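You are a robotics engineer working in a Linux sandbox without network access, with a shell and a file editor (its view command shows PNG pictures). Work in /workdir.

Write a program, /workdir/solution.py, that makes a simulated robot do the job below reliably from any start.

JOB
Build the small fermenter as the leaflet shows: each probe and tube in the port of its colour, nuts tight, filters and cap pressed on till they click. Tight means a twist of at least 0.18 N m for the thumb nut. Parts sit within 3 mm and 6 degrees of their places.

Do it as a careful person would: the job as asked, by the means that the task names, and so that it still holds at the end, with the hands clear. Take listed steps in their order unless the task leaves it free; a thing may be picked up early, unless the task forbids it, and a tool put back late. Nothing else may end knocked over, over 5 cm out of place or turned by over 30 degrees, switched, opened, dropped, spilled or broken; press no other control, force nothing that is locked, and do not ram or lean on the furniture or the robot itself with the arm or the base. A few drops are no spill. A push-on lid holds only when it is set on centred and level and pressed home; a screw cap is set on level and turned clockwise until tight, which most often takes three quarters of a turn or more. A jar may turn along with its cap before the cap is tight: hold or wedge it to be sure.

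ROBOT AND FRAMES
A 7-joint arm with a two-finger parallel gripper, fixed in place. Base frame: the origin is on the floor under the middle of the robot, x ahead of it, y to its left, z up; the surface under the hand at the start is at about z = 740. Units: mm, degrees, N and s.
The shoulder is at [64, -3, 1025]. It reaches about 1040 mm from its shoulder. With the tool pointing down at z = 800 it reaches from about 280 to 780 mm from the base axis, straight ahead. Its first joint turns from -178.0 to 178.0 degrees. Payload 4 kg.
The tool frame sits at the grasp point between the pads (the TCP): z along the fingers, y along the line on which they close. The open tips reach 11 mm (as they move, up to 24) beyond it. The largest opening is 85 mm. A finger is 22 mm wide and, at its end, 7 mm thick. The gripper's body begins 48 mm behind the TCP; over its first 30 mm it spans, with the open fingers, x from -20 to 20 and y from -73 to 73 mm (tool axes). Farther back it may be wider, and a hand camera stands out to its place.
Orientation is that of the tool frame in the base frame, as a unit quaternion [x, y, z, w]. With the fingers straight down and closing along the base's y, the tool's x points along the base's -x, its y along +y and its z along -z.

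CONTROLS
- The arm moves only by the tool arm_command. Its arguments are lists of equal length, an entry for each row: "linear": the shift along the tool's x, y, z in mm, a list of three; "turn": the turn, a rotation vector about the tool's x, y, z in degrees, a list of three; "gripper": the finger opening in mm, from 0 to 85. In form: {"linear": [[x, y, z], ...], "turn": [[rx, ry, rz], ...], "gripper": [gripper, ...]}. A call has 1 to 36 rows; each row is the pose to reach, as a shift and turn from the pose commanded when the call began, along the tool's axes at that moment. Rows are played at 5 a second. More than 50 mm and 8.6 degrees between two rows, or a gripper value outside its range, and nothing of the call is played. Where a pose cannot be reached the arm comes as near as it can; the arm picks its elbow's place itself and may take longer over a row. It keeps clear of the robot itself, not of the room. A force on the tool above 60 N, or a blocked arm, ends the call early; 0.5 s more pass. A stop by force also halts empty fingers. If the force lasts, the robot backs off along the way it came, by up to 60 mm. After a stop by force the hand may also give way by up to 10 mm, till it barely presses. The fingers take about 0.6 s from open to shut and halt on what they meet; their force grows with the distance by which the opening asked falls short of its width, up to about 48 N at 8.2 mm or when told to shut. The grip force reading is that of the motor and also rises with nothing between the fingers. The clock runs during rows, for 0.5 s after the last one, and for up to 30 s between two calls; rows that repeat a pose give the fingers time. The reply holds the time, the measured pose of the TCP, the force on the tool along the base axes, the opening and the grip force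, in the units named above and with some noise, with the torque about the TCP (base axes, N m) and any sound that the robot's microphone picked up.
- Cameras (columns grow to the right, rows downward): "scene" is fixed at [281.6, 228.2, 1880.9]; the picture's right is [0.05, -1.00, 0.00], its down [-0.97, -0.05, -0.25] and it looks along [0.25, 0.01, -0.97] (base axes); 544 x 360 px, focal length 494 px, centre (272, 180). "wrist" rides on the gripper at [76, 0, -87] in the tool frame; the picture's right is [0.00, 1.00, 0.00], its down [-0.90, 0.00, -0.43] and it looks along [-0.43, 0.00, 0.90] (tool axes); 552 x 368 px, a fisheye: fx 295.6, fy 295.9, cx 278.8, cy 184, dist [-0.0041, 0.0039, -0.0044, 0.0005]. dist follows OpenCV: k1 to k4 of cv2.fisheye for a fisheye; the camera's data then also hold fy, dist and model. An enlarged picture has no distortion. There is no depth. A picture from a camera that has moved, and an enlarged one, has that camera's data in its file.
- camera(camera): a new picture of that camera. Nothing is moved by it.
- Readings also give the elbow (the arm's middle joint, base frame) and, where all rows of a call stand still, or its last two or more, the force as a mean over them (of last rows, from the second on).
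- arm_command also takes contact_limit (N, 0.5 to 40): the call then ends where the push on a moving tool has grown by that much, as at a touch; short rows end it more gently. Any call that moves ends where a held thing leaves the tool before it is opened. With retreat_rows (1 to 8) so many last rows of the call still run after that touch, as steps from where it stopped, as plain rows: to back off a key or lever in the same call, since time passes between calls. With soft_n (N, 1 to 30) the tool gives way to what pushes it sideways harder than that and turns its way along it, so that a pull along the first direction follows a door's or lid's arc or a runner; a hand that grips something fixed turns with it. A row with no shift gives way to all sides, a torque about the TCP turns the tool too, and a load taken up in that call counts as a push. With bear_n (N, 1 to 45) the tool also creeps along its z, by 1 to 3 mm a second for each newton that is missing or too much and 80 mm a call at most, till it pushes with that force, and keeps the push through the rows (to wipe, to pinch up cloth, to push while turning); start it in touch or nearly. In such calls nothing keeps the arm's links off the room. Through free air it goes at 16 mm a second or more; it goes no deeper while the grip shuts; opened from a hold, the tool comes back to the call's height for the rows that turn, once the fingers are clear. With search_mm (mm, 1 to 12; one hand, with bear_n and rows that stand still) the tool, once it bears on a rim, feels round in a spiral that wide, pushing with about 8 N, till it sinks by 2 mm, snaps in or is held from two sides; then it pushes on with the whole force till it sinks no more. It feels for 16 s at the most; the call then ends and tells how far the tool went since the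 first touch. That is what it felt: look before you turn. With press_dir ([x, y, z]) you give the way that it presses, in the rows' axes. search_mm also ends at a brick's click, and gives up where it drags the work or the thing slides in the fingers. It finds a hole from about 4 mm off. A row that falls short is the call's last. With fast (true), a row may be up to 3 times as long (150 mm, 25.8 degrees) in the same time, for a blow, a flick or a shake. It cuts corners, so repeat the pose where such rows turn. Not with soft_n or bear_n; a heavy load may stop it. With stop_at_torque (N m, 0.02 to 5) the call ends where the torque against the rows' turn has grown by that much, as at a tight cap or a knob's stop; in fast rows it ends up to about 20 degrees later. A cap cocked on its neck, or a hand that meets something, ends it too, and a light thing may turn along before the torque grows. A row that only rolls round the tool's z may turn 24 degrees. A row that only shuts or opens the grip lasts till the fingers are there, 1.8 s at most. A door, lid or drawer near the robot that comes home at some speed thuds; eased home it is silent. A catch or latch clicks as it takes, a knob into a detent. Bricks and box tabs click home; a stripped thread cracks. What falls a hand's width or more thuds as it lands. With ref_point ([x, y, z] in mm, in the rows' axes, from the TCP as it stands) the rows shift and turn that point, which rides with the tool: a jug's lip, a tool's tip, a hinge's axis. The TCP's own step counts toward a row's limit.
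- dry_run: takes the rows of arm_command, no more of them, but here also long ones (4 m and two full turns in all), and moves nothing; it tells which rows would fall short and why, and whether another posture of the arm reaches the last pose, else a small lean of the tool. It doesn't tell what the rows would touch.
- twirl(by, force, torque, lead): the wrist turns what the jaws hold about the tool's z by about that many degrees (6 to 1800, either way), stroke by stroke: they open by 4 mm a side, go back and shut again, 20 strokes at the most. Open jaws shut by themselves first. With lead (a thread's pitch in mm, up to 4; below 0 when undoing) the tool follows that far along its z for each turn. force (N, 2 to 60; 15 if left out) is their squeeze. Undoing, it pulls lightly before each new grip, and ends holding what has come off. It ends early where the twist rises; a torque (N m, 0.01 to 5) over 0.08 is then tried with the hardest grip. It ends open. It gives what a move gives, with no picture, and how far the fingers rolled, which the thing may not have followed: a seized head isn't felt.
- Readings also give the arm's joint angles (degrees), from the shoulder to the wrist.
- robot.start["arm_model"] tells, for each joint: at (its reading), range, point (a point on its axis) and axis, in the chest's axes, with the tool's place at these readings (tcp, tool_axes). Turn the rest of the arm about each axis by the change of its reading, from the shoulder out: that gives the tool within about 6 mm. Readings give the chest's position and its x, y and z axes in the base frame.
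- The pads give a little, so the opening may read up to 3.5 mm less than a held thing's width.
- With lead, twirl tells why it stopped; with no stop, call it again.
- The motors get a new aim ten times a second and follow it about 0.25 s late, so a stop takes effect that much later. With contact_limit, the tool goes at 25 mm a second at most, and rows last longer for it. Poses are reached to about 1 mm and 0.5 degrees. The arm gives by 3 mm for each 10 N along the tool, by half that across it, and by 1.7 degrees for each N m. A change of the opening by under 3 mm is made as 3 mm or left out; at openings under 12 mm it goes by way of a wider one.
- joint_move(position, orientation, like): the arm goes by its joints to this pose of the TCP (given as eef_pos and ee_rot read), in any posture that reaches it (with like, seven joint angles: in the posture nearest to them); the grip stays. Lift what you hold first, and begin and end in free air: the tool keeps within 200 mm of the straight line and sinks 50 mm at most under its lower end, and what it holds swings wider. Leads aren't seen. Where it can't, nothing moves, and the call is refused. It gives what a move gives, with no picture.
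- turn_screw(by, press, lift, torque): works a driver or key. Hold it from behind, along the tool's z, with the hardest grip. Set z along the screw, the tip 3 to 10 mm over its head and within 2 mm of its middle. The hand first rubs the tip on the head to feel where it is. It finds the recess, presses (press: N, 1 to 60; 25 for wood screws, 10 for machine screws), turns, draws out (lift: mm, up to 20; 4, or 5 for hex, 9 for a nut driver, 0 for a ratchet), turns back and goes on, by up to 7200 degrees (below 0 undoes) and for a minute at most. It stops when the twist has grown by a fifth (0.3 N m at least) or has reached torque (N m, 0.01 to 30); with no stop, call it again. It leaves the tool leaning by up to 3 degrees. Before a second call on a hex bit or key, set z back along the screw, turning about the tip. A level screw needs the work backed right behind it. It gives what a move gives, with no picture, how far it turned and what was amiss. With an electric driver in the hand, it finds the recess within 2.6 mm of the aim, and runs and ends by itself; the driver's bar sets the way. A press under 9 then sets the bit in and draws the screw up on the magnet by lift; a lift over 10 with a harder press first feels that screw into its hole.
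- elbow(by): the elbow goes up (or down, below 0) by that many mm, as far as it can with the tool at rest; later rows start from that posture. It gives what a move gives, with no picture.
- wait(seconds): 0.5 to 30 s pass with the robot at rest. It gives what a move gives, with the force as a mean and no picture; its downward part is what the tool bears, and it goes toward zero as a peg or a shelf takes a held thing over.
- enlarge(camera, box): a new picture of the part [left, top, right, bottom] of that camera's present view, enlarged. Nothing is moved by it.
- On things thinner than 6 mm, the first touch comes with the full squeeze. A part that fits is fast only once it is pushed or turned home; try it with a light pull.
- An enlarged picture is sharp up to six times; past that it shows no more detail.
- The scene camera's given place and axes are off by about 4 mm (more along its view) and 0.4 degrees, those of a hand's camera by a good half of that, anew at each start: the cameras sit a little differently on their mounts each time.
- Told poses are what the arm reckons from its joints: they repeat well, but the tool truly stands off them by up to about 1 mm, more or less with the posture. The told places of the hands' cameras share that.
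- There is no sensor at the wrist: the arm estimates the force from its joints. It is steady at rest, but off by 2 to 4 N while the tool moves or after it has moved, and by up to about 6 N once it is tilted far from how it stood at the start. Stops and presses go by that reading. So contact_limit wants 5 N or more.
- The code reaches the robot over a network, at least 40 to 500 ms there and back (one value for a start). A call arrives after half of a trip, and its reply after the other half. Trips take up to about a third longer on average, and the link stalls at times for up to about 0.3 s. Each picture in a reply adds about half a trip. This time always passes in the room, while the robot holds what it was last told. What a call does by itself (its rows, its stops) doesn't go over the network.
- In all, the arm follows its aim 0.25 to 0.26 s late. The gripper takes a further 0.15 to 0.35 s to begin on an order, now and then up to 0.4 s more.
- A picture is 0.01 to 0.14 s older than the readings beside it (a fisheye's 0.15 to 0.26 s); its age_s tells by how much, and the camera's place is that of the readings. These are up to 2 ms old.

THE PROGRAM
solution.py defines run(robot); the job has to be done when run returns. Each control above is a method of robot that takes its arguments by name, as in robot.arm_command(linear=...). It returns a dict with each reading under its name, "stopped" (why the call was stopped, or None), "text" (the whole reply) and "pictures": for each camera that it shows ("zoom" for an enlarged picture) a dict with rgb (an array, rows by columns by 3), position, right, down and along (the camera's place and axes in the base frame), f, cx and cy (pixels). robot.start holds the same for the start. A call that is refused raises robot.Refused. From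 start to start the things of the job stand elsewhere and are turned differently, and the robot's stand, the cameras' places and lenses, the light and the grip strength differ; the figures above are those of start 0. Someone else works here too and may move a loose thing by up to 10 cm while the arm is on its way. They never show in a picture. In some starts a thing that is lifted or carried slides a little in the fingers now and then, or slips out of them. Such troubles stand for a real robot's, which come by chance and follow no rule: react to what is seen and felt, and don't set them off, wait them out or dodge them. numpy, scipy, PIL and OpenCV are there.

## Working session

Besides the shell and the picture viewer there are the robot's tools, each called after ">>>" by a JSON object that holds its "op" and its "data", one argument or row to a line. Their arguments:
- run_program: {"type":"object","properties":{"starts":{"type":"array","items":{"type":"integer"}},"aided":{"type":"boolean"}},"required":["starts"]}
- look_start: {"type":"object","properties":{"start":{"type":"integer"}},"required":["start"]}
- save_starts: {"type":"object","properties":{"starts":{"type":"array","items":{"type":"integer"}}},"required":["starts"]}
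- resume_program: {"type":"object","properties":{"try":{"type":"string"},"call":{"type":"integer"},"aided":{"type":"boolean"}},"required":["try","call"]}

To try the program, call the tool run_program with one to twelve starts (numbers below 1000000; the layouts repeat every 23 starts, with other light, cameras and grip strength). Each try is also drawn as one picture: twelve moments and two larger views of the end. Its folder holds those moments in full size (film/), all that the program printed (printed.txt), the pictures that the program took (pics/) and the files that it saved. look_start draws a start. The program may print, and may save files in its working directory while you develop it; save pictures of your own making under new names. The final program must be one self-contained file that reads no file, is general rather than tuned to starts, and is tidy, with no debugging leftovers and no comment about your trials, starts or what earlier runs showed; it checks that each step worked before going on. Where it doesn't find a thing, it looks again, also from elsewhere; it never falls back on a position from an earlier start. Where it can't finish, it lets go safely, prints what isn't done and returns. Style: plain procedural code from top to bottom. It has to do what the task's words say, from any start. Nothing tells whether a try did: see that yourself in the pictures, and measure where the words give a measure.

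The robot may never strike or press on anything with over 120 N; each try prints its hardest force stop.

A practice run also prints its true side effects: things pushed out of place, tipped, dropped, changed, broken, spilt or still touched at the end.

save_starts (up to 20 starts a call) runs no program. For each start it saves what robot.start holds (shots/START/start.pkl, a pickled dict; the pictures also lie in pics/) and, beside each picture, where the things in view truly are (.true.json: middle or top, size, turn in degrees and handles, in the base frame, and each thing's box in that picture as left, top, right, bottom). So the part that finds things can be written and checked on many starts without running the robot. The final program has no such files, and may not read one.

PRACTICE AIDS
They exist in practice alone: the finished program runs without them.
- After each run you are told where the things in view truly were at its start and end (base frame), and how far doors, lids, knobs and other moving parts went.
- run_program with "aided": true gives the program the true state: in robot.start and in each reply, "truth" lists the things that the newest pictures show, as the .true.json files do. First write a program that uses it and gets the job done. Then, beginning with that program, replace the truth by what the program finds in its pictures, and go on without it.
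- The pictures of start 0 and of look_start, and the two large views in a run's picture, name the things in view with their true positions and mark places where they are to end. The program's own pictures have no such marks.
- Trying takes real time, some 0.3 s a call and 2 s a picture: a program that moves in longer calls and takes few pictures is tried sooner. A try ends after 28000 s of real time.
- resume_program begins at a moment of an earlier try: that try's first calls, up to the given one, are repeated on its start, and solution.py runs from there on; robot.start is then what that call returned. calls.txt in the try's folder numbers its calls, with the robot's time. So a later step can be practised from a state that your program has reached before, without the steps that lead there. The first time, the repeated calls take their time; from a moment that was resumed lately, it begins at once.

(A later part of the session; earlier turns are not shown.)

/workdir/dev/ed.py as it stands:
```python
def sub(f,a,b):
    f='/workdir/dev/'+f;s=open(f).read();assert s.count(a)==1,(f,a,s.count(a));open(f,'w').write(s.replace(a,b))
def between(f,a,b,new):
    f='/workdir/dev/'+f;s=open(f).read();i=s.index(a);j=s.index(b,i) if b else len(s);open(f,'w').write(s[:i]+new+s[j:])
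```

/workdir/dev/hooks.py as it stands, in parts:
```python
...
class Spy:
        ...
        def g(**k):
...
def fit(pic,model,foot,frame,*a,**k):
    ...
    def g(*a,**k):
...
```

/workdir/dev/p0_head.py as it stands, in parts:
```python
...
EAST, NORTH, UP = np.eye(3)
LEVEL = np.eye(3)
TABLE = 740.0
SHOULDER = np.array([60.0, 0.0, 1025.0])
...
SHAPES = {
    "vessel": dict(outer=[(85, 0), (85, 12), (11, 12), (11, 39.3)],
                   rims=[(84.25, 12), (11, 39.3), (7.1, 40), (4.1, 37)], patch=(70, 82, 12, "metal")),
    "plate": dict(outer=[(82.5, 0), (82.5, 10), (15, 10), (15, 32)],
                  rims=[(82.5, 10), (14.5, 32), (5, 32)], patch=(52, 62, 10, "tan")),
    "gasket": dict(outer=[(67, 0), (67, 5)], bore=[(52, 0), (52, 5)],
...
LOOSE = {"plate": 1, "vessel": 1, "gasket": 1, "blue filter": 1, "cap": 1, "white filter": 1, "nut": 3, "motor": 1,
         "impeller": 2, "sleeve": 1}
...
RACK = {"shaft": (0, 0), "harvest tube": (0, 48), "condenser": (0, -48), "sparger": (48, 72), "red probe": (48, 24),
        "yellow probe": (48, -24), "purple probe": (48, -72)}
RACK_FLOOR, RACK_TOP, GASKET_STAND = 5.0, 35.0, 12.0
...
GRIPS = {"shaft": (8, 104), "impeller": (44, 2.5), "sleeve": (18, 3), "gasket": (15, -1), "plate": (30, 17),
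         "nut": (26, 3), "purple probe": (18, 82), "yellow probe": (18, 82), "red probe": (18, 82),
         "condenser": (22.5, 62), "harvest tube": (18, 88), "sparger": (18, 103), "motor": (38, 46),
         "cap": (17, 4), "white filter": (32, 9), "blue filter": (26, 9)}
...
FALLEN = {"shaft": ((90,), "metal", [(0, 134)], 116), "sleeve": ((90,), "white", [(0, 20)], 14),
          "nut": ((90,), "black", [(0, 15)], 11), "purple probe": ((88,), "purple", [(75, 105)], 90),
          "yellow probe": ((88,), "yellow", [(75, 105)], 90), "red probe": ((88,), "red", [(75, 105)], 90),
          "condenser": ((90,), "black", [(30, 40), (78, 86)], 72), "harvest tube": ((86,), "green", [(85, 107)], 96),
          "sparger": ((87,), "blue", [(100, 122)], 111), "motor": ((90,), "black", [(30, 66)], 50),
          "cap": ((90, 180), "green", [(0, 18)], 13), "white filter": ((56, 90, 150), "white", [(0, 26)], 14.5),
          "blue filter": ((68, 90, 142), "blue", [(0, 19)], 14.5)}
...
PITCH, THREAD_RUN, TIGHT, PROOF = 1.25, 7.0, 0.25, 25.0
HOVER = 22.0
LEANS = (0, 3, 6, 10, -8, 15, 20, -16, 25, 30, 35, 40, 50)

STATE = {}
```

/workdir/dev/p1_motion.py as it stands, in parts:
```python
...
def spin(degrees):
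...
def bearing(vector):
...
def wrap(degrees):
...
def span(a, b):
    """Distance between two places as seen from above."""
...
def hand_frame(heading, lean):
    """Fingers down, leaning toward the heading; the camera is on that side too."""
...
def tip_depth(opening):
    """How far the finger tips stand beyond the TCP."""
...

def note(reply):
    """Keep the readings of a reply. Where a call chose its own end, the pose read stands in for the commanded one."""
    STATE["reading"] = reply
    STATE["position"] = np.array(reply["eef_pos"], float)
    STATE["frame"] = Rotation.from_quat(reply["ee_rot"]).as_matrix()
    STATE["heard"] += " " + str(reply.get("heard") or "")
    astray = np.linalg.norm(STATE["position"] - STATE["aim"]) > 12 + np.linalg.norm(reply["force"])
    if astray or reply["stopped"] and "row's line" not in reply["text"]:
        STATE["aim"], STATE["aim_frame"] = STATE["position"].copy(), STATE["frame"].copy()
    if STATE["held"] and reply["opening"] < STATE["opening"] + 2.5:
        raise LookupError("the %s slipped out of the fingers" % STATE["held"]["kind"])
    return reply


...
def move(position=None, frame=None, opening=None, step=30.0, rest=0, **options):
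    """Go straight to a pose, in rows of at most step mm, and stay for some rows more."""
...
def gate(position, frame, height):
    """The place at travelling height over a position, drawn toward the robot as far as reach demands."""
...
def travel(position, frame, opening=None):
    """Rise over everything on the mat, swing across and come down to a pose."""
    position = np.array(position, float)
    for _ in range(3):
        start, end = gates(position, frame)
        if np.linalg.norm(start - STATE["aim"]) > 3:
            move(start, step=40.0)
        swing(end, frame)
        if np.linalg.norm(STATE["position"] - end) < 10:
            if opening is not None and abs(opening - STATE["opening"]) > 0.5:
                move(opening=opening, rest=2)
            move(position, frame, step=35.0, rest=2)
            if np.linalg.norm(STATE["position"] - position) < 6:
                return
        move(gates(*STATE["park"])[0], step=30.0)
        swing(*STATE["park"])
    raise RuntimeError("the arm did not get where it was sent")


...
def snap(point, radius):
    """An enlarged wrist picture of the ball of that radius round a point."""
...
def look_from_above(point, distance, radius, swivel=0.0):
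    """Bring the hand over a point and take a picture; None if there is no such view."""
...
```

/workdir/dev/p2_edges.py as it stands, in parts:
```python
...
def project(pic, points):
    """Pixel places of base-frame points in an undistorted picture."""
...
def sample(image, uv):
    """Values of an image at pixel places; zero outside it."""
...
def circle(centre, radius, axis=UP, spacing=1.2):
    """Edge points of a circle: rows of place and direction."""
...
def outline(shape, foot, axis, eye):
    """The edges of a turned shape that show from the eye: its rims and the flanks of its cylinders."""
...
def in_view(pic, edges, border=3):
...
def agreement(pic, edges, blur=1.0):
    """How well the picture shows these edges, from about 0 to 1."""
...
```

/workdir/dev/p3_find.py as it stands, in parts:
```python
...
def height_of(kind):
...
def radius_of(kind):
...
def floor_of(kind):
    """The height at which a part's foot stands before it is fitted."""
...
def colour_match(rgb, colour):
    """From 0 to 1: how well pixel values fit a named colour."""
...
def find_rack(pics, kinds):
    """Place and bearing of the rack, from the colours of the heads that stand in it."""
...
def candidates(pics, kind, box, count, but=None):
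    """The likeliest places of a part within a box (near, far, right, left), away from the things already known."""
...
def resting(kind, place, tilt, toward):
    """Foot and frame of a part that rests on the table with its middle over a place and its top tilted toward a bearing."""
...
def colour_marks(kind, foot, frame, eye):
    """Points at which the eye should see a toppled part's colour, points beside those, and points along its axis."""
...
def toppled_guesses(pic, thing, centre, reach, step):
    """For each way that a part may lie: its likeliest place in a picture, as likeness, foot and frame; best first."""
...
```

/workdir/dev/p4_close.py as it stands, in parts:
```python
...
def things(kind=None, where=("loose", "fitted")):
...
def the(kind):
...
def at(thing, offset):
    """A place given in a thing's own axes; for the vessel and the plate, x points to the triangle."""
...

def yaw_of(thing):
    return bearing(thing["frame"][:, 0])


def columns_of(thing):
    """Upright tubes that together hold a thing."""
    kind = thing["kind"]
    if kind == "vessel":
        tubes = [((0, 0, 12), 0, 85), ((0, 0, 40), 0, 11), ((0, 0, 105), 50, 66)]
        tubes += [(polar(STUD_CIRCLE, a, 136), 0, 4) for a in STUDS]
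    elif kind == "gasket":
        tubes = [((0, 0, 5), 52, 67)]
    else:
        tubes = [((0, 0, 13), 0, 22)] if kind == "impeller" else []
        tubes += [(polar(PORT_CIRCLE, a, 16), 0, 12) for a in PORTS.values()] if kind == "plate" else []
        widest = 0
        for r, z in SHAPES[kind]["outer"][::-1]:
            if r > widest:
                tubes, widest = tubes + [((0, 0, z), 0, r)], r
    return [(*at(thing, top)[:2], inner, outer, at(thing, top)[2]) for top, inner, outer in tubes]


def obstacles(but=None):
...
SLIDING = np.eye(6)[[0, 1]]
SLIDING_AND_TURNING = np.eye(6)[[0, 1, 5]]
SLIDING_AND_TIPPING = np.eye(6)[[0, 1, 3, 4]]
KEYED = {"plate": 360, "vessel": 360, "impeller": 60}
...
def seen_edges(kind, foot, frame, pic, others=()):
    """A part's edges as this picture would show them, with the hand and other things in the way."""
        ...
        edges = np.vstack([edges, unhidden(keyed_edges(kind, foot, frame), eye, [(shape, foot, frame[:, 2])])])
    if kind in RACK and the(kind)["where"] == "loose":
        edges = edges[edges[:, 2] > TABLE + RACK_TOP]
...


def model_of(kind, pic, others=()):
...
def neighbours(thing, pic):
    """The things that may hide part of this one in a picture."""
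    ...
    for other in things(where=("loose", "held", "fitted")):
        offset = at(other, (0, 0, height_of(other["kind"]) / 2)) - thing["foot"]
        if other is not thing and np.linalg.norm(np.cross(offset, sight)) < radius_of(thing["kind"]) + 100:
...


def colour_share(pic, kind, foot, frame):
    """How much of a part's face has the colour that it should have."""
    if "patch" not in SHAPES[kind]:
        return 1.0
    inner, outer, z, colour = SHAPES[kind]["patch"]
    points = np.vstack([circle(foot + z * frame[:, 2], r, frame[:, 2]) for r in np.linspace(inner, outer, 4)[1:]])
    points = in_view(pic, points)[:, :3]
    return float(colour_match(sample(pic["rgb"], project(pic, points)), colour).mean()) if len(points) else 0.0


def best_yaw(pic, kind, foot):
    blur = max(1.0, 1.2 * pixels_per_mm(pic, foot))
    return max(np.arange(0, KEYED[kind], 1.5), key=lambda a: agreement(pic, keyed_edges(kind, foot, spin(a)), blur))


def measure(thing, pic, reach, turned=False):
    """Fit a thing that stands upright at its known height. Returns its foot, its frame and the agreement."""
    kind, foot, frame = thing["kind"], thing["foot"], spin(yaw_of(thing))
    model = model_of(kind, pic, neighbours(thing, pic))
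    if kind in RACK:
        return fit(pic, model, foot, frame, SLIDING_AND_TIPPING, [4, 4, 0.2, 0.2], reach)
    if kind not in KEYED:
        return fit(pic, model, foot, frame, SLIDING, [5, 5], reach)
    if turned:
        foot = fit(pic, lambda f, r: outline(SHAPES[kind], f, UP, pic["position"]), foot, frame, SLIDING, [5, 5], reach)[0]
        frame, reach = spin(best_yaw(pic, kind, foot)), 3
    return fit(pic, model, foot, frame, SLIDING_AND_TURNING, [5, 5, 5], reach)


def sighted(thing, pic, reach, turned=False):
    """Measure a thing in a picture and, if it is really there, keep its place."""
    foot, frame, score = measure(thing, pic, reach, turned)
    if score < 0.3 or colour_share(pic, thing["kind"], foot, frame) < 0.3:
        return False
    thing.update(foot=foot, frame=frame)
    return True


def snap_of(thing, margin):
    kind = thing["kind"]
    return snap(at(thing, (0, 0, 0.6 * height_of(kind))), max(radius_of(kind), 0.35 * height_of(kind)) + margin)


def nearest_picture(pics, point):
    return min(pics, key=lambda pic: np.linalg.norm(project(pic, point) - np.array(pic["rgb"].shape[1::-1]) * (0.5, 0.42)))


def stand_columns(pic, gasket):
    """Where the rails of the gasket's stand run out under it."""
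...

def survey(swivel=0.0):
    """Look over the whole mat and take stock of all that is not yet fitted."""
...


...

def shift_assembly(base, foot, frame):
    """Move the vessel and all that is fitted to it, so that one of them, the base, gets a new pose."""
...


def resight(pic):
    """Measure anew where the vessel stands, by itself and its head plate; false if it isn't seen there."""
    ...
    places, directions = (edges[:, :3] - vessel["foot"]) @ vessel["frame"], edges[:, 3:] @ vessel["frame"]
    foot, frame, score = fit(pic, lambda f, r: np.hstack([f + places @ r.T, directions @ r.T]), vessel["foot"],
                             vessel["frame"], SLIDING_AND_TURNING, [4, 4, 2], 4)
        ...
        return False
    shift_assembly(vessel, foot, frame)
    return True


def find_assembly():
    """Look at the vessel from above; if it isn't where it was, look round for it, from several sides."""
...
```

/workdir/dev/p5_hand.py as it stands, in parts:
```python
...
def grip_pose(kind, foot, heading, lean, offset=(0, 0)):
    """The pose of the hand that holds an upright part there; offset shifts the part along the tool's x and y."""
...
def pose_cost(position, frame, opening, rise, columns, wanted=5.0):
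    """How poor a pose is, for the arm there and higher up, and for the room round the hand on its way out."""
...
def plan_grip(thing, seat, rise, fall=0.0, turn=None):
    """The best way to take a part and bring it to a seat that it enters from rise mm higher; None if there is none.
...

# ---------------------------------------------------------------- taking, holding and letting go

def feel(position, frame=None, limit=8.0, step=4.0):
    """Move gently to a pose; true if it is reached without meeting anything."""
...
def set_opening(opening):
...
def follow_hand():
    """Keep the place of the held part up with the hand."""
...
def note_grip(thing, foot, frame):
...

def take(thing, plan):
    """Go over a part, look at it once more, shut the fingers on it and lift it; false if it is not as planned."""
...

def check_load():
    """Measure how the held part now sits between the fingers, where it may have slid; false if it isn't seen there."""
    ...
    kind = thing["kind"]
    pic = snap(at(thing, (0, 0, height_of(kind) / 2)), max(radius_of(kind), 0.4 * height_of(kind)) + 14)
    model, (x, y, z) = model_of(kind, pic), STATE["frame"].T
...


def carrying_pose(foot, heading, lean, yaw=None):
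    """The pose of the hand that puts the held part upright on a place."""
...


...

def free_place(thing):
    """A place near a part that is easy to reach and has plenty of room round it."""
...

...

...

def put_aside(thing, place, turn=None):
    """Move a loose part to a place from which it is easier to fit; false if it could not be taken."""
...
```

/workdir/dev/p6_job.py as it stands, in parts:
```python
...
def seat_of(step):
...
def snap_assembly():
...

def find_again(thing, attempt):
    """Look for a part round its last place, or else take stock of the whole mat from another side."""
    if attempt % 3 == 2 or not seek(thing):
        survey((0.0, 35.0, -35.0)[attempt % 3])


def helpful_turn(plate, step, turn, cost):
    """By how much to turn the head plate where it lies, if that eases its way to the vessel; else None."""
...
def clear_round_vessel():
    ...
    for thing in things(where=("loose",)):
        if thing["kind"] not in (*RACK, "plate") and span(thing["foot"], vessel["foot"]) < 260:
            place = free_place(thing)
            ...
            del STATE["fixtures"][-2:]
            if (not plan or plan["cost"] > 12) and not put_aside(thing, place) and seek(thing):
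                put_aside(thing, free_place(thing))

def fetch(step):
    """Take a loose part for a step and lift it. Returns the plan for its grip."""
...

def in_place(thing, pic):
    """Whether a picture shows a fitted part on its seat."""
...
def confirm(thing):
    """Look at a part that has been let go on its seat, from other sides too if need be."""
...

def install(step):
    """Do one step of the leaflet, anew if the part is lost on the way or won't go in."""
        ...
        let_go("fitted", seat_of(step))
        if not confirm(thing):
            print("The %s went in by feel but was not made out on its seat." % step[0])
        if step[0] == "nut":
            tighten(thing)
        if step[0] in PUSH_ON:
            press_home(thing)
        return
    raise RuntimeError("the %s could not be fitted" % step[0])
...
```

View /workdir/v.png

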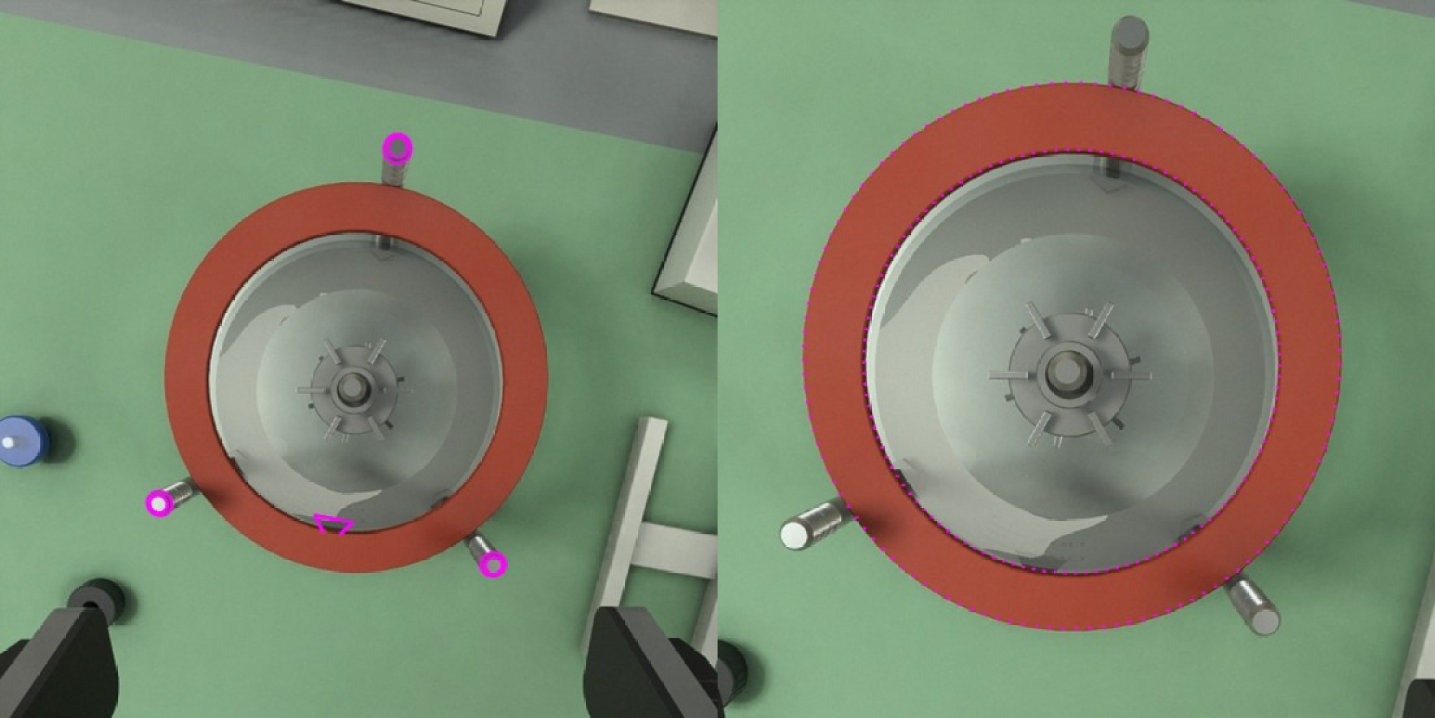

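```bash
cd /workdir; mkdir -p dev/bak; cp dev/p[0-6]_*.py dev/bak/; cat > dev/b2.py <<'E'
import sys;sys.path.insert(0,'dev')
from ed import *
# ---- head
sub('p0_head.py','"nut": ((90,), "black", [(0, 15)], 11)','"nut": ((90,), "black", [(0, 15)], 12)')
sub('p0_head.py','"cap": ((90, 180), "green", [(0, 18)], 13)','"cap": ((90, 180), "green", [(0, 18)], 14)')
sub('p0_head.py','''HOVER = 22.0
''','''HOVER = 22.0
# A part counts as seen where its edges agree with a picture by SEEN, and as beyond doubt from CLEAR on.
SEEN, CLEAR = 0.33, 0.45
''')
# ---- motion
sub('p1_motion.py','''def note(reply):
    """Keep the readings of a reply. Where a call chose its own end, the pose read stands in for the commanded one."""
''','''def aim_here():
    """Let the pose read stand in for the commanded one, after a call that chose its own end."""
    STATE["aim"], STATE["aim_frame"] = STATE["position"].copy(), STATE["frame"].copy()


def note(reply):
    """Keep the readings of a reply, and notice a part that has left the fingers."""
''')
sub('p1_motion.py','''        STATE["aim"], STATE["aim_frame"] = STATE["position"].copy(), STATE["frame"].copy()
    if STATE["held"] and''','''        aim_here()
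    if STATE["held"] and''')
sub('p1_motion.py','''        if np.linalg.norm(start - STATE["aim"]) > 3:
            move(start, step=40.0)
''','''        if np.linalg.norm(start - STATE["aim"]) > 3 and np.linalg.norm(move(start, step=40.0)["force"]) > 25:
            raise RuntimeError("the hand was held back on its way up")
''')
# ---- close
sub('p4_close.py','''def yaw_of(thing):
    return bearing(thing["frame"][:, 0])
''','''def middle_of(thing):
    return at(thing, (0, 0, height_of(thing["kind"]) / 2))


def yaw_of(thing):
    """How a thing is turned; for one that has toppled, the bearing toward which it has tipped."""
    return wrap(bearing(thing["frame"][:, 1]) - 90)


def tilt_of(thing):
    return float(np.degrees(np.arccos(np.clip(thing["frame"][2, 2], -1, 1))))


def toppled(thing):
    return tilt_of(thing) > 30
''')
sub('p4_close.py','''    kind = thing["kind"]
    if kind == "vessel":
        tubes''','''    kind = thing["kind"]
    if toppled(thing):
        axis = [at(thing, (0, 0, z)) for z in np.linspace(0, height_of(kind), 9)]
        return [(x, y, 0, radius_of(kind), z + radius_of(kind)) for x, y, z in axis]
    if kind == "vessel":
        tubes''')
sub('p4_close.py','''if kind in RACK and the(kind)["where"] == "loose":''','''if kind in RACK and the(kind)["where"] == "loose" and frame[2, 2] > 0.9:''')
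sub('p4_close.py','''offset = at(other, (0, 0, height_of(other["kind"]) / 2)) - thing["foot"]''','''offset = middle_of(other) - thing["foot"]''')
between('p4_close.py','def colour_share','def best_yaw','''def colour_share(pic, kind, foot, frame):
    """How much of a part's face, or of its side if it has toppled, has the colour that it should have."""
    if frame[2, 2] < 0.9:
        points, colour = colour_marks(kind, foot, frame, pic["position"])[0], FALLEN[kind][1]
    elif "patch" in SHAPES[kind]:
        inner, outer, z, colour = SHAPES[kind]["patch"]
        points = np.vstack([circle(foot + z * frame[:, 2], r, frame[:, 2]) for r in np.linspace(inner, outer, 4)[1:]])
    else:
        return 1.0
    points = in_view(pic, points)[:, :3]
    return float(colour_match(sample(pic["rgb"], project(pic, points)), colour).mean()) if len(points) else 0.0


''')
between('p4_close.py','def measure','def nearest_picture','''def measure(thing, pic, reach, turned=False):
    """Fit a thing that rests at its known height. Returns its foot, its frame and the agreement."""
    kind, foot, frame = thing["kind"], thing["foot"], spin(yaw_of(thing))
    model = model_of(kind, pic, neighbours(thing, pic))
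    if toppled(thing):
        return fit(pic, model, foot, thing["frame"], SLIDING_AND_TURNING, [5, 5, 5], reach)
    if kind in RACK:
        return fit(pic, model, foot, frame, SLIDING_AND_TIPPING, [4, 4, 0.2, 0.2], reach)
    if kind not in KEYED:
        return fit(pic, model, foot, frame, SLIDING, [5, 5], reach)
    if turned:
        foot = fit(pic, lambda f, _: outline(SHAPES[kind], f, UP, pic["position"]), foot, frame, SLIDING, [5, 5], reach)[0]
        frame, reach = spin(best_yaw(pic, kind, foot)), 3
    return fit(pic, model, foot, frame, SLIDING_AND_TURNING, [5, 5, 5], reach)


def sighted(thing, pic, reach, turned=False):
    """Measure a thing in a picture and, if it is really there, keep its place. Returns the agreement, or else zero."""
    foot, frame, score = measure(thing, pic, reach, turned)
    if score < SEEN or colour_share(pic, thing["kind"], foot, frame) < 0.3:
        return 0.0
    thing.update(foot=foot, frame=frame)
    return score


def snap_of(thing, margin):
    kind = thing["kind"]
    if toppled(thing):
        return snap(middle_of(thing), max(radius_of(kind), 0.5 * height_of(kind)) + margin)
    return snap(at(thing, (0, 0, 0.6 * height_of(kind))), max(radius_of(kind), 0.35 * height_of(kind)) + margin)


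''')
between('p4_close.py','def survey','def shift_assembly','''def survey_spots():
    """Places whose views together cover the mat."""
    near, far, right, left = STATE["mat"]
    ys = np.linspace(right + 135, left - 135, 4)
    return [(near + 140, y, TABLE + 10) for y in ys] + [(far - 105, y, TABLE + 10) for y in ys[::-1]]


def survey(swivel=0.0):
    """Look over the whole mat and take stock of all that stands there."""
    near, far, right, left = STATE["mat"]
    pics = [pic for pic in (look_from_above(spot, 400, 205, swivel) for spot in survey_spots()) if pic]
    STATE["things"] = [thing for thing in things() if thing["where"] == "fitted" or toppled(thing)]
    known = [thing["kind"] for thing in things()]
    if len(set(RACK) - set(known)) > 1:
        STATE["rack"] = find_rack(pics, [kind for kind in RACK if kind not in known and kind != "shaft"])
    origin, yaw = STATE["rack"]
    STATE["fixtures"] = [(*(origin + spin(yaw) @ (v, u, 0))[:2], 0, 30, TABLE + RACK_TOP)
                         for v in (3, 45) for u in (-75, -37, 0, 37, 75)]
    racked = [dict(kind=kind, foot=origin + spin(yaw) @ (*hole, 0), frame=LEVEL, where="loose")
              for kind, hole in RACK.items() if kind not in known]
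    STATE["things"] += racked
    for thing in racked:
        sighted(thing, nearest_picture(pics, at(thing, (0, 0, 70))), 9)
    for kind, count in LOOSE.items():
        for _, foot in candidates(pics, kind, (near - 10, far + 25, right - 10, left + 10), count - known.count(kind)):
            thing, pic = dict(kind=kind, foot=foot, frame=LEVEL, where="loose"), nearest_picture(pics, foot)
            STATE["things"].append(thing)
            sighted(thing, pic, 6, turned=True)
            STATE["fixtures"] += stand_columns(pic, thing) if kind == "gasket" else []


def best_sighting(sightings):
    return max(sightings, key=lambda sighting: sighting[0])


def lying_sightings(thing, pic):
    """Ways in which a close picture shows a part lying about where it is thought to, as agreement, foot and frame."""
    kind, sightings = thing["kind"], []
    guesses = toppled_guesses(pic, thing, middle_of(thing), 12, max(0.35, height_of(kind) / 140))
    for tilt in FALLEN[kind][0]:
        for _, foot, frame in [g for g in guesses if abs(tilt_of(dict(frame=g[2])) - tilt) < 1][:4]:
            thing.update(foot=foot, frame=frame)
            sightings.append((sighted(thing, pic, 0), thing["foot"], thing["frame"]))
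    return sightings


def examine(thing, spot):
    """Look round a spot for a part, standing or lying, and closely at the likeliest places; returns the sightings."""
    kind, (x, y, _), sightings = thing["kind"], spot, []
    pic = look_from_above(spot, 400, 205)
    if pic is None:
        return sightings
    places = [(1.0, np.array([x, y, floor_of(kind)]))]
    if "patch" in SHAPES[kind]:
        places = candidates([pic], kind, (x - 150, x + 150, y - 150, y + 150), 2, but=thing)
    for _, foot in [place for place in places if place[0] > 0.1]:
        thing.update(foot=foot, frame=LEVEL)
        sightings.append((sighted(thing, snap_of(thing, 20), 12, turned=True), thing["foot"], thing["frame"]))
        if sightings[-1][0] > 0.65:
            return sightings
    for likeness, foot, frame in toppled_guesses(pic, thing, spot, 200, 1.6)[:1] if kind in FALLEN else ():
        thing.update(foot=foot, frame=frame)
        sightings += lying_sightings(thing, snap_of(thing, 20)) if likeness > 0.12 else []
    return sightings


def seek(thing):
    """Look for a part round the place where it was last seen, then all over the mat. Returns the agreement, or zero."""
    kind, (x, y, _) = thing["kind"], middle_of(thing)
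    best = (0.0, np.array([x, y, floor_of(kind)]), spin(yaw_of(thing)))
    for spot in [(x, y, TABLE + 10)] + sorted(survey_spots(), key=lambda spot: span(spot, (x, y))):
        best = best_sighting([best] + examine(thing, spot))
        thing.update(foot=best[1], frame=best[2])
        if best[0] > CLEAR:
            break
    pic = toppled(thing) and look_from_above(middle_of(thing), 200, max(radius_of(kind), height_of(kind) / 2) + 20)
    if pic:
        best = best_sighting([(SEEN, *best[1:])] + lying_sightings(thing, pic))
        thing.update(foot=best[1], frame=best[2])
    return best[0]


''')
between('p4_close.py','    foot, frame, score = fit(pic, lambda f, r: np.hstack','    shift_assembly(vessel, foot, frame)','''    if len(edges) < 40:
        return False
    fits = [fit(pic, lambda f, r: np.hstack([f + places @ r.T, directions @ r.T]), vessel["foot"],
                spin(turn) @ vessel["frame"], SLIDING_AND_TURNING, [4, 4, 2], 4) for turn in (0, -3, 3)]
    foot, frame, score = max(fits, key=lambda result: result[2] + 0.02 * (result is fits[0]))
    if score < 0.38:
        return False
''')
# ---- hand
sub('p5_hand.py','''# ---------------------------------------------------------------- taking, holding and letting go
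''','''def pinch_pose(kind, foot, frame, side, lean, pinch):
    """The pose of the hand that pinches a toppled part, or one that it has raised.

    The camera is toward the part's top (side 0) or its foot (side 180); pinch is the place of the part's axis on the
    pads, as across them and up from their tips."""
    hand = hand_frame(yaw_of(dict(frame=frame)) + side, lean)
    return foot + FALLEN[kind][3] * frame[:, 2] - hand @ (pinch[0], 0, tip_depth(GRIPS[kind][0]) - pinch[1]), hand


def tipping_grips(thing, tilt):
    """The grips by which a toppled part can be brought to a lesser tilt: cost, side, leans before and after, pinch."""
    kind, columns, grips = thing["kind"], obstacles(but=thing), []
    pinches = np.array(list(itertools.product(np.arange(-10, 10.1, 0.5), np.arange(1, 12.1, 0.5))))
    for side, lean in itertools.product((0, 180), range(-40, 61, 5)):
        after = lean + (tilt_of(thing) - tilt) * (-1 if side else 1)
        margins = np.minimum(11 - np.abs(pinches[:, 0]), pinches[:, 1]) * (-41 < after < 61)
        for angle, rest in ((lean, tilt_of(thing)), (after, tilt)):
            foot, frame = resting(kind, UP, rest, 0)
            way = np.sin(np.radians(angle)), np.cos(np.radians(angle))
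            margins *= 11 * abs(way[0]) + pinches @ way <= (foot + FALLEN[kind][3] * frame[:, 2])[2] - TABLE - 1
        if margins.max() > 0:
            pinch = pinches[np.argmax(margins)]
            pose = pinch_pose(kind, thing["foot"], thing["frame"], side, lean, pinch)
            cost = pose_cost(*pose, GRIPS[kind][0] + 14, 2 * radius_of(kind) + HOVER, columns)
            cost += 6 / margins.max() + ((lean - 10) / 35) ** 2 + ((after - 10) / 35) ** 2 + (0 if side else 1)
            grips.append((cost, side, lean, after, pinch))
    return sorted((grip for grip in grips if grip[0] < np.inf), key=lambda grip: grip[0])


def plan_tipping(thing, ends, rise):
    """The best way to take a toppled part and bring it to one of some ends, each a cost, a foot and a frame."""
    kind, columns, best = thing["kind"], obstacles(but=thing), dict(cost=np.inf)
    for taking, side, lean, after, pinch in tipping_grips(thing, tilt_of(dict(frame=ends[0][2]))):
        for extra, foot, frame in ends:
            if taking + extra < best["cost"]:
                pose = pinch_pose(kind, foot, frame, side, after, pinch)
                cost = taking + extra + pose_cost(*pose, GRIPS[kind][0] + 6, rise, columns)
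                if cost < best["cost"]:
                    best = dict(cost=cost, take=(side, lean, pinch), give=bearing(pose[1][:, 0]), lean=after,
                                foot=foot, axis=frame[:, 2], fall=0.0)
    return best if best["cost"] < np.inf else None


# ---------------------------------------------------------------- taking, holding and letting go
''')
between('p5_hand.py','def take(','def check_load','''def grasp(thing, position, frame, rise, middle):
    """Come down from rise mm over a pose, shut the fingers on a part and lift it; false if they don't get hold.

    The point of the part that the fingers centre between them is given as middle."""
    width = GRIPS[thing["kind"]][0]
    move(position + (rise + 6) * UP, frame, step=10.0)
    if feel(position, step=5.0) or STATE["position"][2] < position[2] + 2.5:
        move(position, rest=1)
        if width - 4.5 < set_opening(width - 10) < width + 2:
            STATE["held"], thing["where"] = thing, "held"
            note_grip(thing, thing["foot"], thing["frame"])
            thing["grip"][0][1] -= (STATE["frame"].T @ (middle - STATE["position"]))[1]
            move(position + (RACK_TOP + 8 if thing["kind"] in RACK else 25) * UP, step=8.0)
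            return True
        set_opening(width + 14)
    move(position + (rise + HOVER) * UP, step=15.0)
    return False


def take(thing, plan):
    """Go over a standing part, look at it once more and take it; false if it is not as planned."""
    kind, before, yaw = thing["kind"], thing["foot"], yaw_of(thing)
    width, low = GRIPS[kind]
    position, frame = grip_pose(kind, before, plan["take"], plan["lean"], plan["offset"])
    travel(position + (height_of(kind) - low + HOVER) * UP, frame, opening=min(85.0, width + 14))
    if not sighted(thing, snap_of(thing, 14), 10, turned=kind == "impeller"):
        return False
    turned = wrap((yaw_of(thing) - yaw) * 360 / KEYED[kind]) * KEYED[kind] / 360 if kind in KEYED else 0.0
    if span(before, thing["foot"]) > 7 or abs(turned) > 6:
        return False
    middle = at(thing, (0, 0, low + 8))
    thing["home"] = (np.r_[middle[:2], thing["foot"][2]], plan["take"] + turned, plan["lean"])
    position, frame = grip_pose(kind, *thing["home"], plan["offset"])
    return grasp(thing, position, frame, height_of(kind) - low, middle - plan["offset"][1] * frame[:, 1])


def take_toppled(thing, plan):
    """Go over a toppled part, look at it once more and take it; false if it is not as planned."""
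    kind, before, rise = thing["kind"], middle_of(thing), 2 * radius_of(thing["kind"])
    position, frame = pinch_pose(kind, thing["foot"], thing["frame"], *plan["take"])
    travel(position + (rise + HOVER) * UP, frame, opening=GRIPS[kind][0] + 14)
    if not sighted(thing, snap_of(thing, 14), 6) or span(before, middle_of(thing)) > 7:
        return False
    position, frame = pinch_pose(kind, thing["foot"], thing["frame"], *plan["take"])
    thing["home"] = (thing["foot"], bearing(frame[:, 0]), plan["take"][1], thing["frame"][:, 2])
    return grasp(thing, position, frame, rise, at(thing, (0, 0, FALLEN[kind][3])))


''')
sub('p5_hand.py','snap(at(thing, (0, 0, height_of(kind) / 2)), max','snap(middle_of(thing), max')
between('p5_hand.py','def carrying_pose','def free_place','''def carrying_pose(foot, heading, lean, axis=UP, yaw=None):
    """The pose of the hand that puts the held part on a place, upright unless another axis is given."""
    place, axes = STATE["held"]["grip"]
    frame = hand_frame(heading, lean)
    frame = Rotation.align_vectors([axis], [frame @ axes[:, 2]])[0].as_matrix() @ frame
    if yaw is not None:
        frame = spin(yaw - bearing(frame @ axes[:, 0])) @ frame
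    return foot - frame @ place, frame


def let_go(where, foot):
    """Open the fingers a little and draw the hand up, clear of the part."""
    follow_hand()
    thing, STATE["held"] = STATE["held"], None
    width, low = GRIPS[thing["kind"]]
    thing.update(where=where, foot=foot, frame=thing["frame"] if toppled(thing) else spin(yaw_of(thing)))
    set_opening(width + 6)
    clear = STATE["aim"][2] + height_of(thing["kind"]) - low + 28
    move(gate(STATE["aim"], STATE["aim_frame"], clear), step=10.0, rest=1)


def set_down(foot, *hold):
    """Put the held part down on a place and let go of it; hold is the rest of a carrying pose."""
    rise = HOVER + (RACK_TOP if STATE["held"]["kind"] in RACK else 0)
    travel(*carrying_pose(foot + rise * UP, *hold))
    check_load()
    move(*carrying_pose(foot + (rise - 12) * UP, *hold), step=8.0)
    feel(*carrying_pose(foot - UP, *hold), limit=10.0, step=3.0)
    let_go("loose", foot)


''')
# ---- job
between('p6_job.py','def find_again','def helpful_turn','''def find_again(thing, attempt):
    """Look for a part again; where that doesn't help, take stock of the whole mat from another side."""
    if not seek(thing) or attempt % 4 == 3:
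        survey((35.0, 0.0, -35.0)[attempt % 3])


''')
sub('p6_job.py','''        if thing["kind"] not in (*RACK, "plate") and span(thing["foot"], vessel["foot"]) < 260:''','''        if thing["kind"] not in (*RACK, "plate") and not toppled(thing) and span(thing["foot"], vessel["foot"]) < 260:''')
sub('p6_job.py','''if (not plan or plan["cost"] > 12) and not put_aside(thing, place) and seek(thing):''','''if (not plan or plan["cost"] > 12) and not put_aside(thing, place) and seek(thing) and not toppled(thing):''')
between('p6_job.py','def fetch','def in_place','''def pick_up(thing, step):
    """Take a standing part for a step and return the plan for its grip, or else make it easier to take."""
    kind, _, _, _, mouth, fall = step
    turn = yaw_of(the("vessel")) - yaw_of(thing) if kind == "plate" else None
    plan = plan_grip(thing, seat_of(step), mouth + HOVER, fall, turn)
    cost = plan["cost"] if plan else np.inf
    part = helpful_turn(thing, step, turn, cost) if kind == "plate" and cost > 12 else None
    if part:
        put_aside(thing, thing["foot"], part)
    elif plan:
        if kind == "plate":
            travel(*grip_pose(kind, seat_of(step) + (mouth + HOVER) * UP, plan["give"], plan["lean"]), opening=85.0)
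            resight(snap_assembly())
        return plan if take(thing, plan) else None
    elif kind not in (*RACK, "plate", "gasket"):
        put_aside(thing, free_place(thing))
    return None


def lying_ends(thing, place, tilt):
    """The ways to lay a part on a place at a tilt, each with the cost of raising it from there."""
    kind, ends = thing["kind"], []
    lesser = max(rest for rest in (0, *FALLEN[kind][0]) if rest < tilt and (rest > 60 or rest == 0 or tilt > 100))
    where, thing["where"] = thing["where"], "held"
    for toward in range(0, 360, 20):
        foot, frame = resting(kind, place, tilt, toward)
        grips = tipping_grips(dict(kind=kind, foot=foot, frame=frame), lesser if tilt > 100 else 0)
        ends.append((grips[0][0] if grips else np.inf, foot, frame))
    thing["where"] = where
    return ends


def raise_part(thing, step):
    """Stand a toppled part up, or else lay it so that this is easier.

    A part from the rack can't stand: it stays in the hand, and the plan for bringing it to its seat is returned."""
    kind, place, mouth = thing["kind"], free_place(thing), step[4]
    foot, falls = (seat_of(step), np.arange(0, min(15, mouth - 20) + 1, 5.0)) if kind in RACK else (place, [0.0])
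    ends = [(fall / 5, foot + fall * UP, spin(turn)) for fall in falls for turn in range(0, 360, 10)]
    plans = [plan_tipping(thing, ends, HOVER + (mouth if kind in RACK else 0))]
    plans += [plan_tipping(thing, lying_ends(thing, place, rest), HOVER)
              for rest in FALLEN[kind][0] if rest < tilt_of(thing) + 5 and not (plans[0] and plans[0]["cost"] < 15)]
    plan = min(filter(None, plans), key=lambda plan: plan["cost"], default=None)
    if plan and take_toppled(thing, plan):
        if kind in RACK and plan is plans[0]:
            return dict(plan, fall=plan["foot"][2] - foot[2])
        set_down(plan["foot"], plan["give"], plan["lean"], plan["axis"])
    return None


def fetch(step):
    """Take a loose part for a step and lift it. Returns the plan for its grip."""
    for attempt in range(10):
        loose = sorted(things(step[0], ("loose",)), key=lambda thing: span(thing["foot"], SHOULDER))
        thing = loose[attempt // 2 % len(loose)]
        plan = raise_part(thing, step) if toppled(thing) else pick_up(thing, step)
        if plan:
            return plan
        find_again(thing, attempt)
    raise RuntimeError("the %s could not be taken" % step[0])


def insert(step, plan):
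    """Bring the held part over its seat and feel it in, searching round if it meets a rim; true if it went in."""
    kind, _, _, _, mouth, slide = step
    thing, enough = STATE["held"], max(plan["fall"] + 2.0, 0.0 if slide else 0.4 * mouth)

    def pose(height):
        yaw = yaw_of(the("vessel")) if kind == "plate" else None
        return carrying_pose(seat_of(step) + height * UP, plan["give"], plan["lean"], yaw=yaw)

    def height_left():
        follow_hand()
        return thing["foot"][2] - seat_of(step)[2]

    for attempt in range(3):
        travel(*pose(mouth + HOVER))
        check_load()
        if attempt == 2 or kind != "plate" and not resight(snap_assembly()):
            find_assembly()
            travel(*pose(mouth + HOVER))
            check_load()
        move(*pose(mouth + 5), step=8.0, rest=1)
        feel(*pose(plan["fall"] or -1.2), limit=9.0 + 3.0 * attempt, step=3.0)
        if height_left() > enough:
            check_load()
        if height_left() > enough and not slide:
            move(rest=3, bear_n=12.0, search_mm=4.0, press_dir=(-STATE["aim_frame"][2]).tolist())
            aim_here()
            if plan["fall"] + 2.0 < height_left() < mouth - 5:
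                feel(STATE["aim"] - (height_left() - plan["fall"]) * UP, limit=9.0, step=3.0)
        if -3.0 < height_left() < enough:
            return True
        if not feel(STATE["aim"] + (mouth + HOVER - height_left()) * UP, limit=18.0) and height_left() < mouth:
            return True
    return False


''')
sub('p6_job.py','''def install(step):''','''def install(step):''')
sub('p6_job.py','''        if not confirm(thing):
            print("The %s went in by feel but was not made out on its seat." % step[0])
''','''        if not confirm(thing):
            seated, thing["where"] = dict(thing), "loose"
            if seek(thing) > CLEAR:
                continue
            thing.update(seated)
            print("The %s went in by feel but was not made out on its seat." % step[0])
''')
E
python dev/b2.py && python dev/build.py && echo ok
```

```text
ok
```

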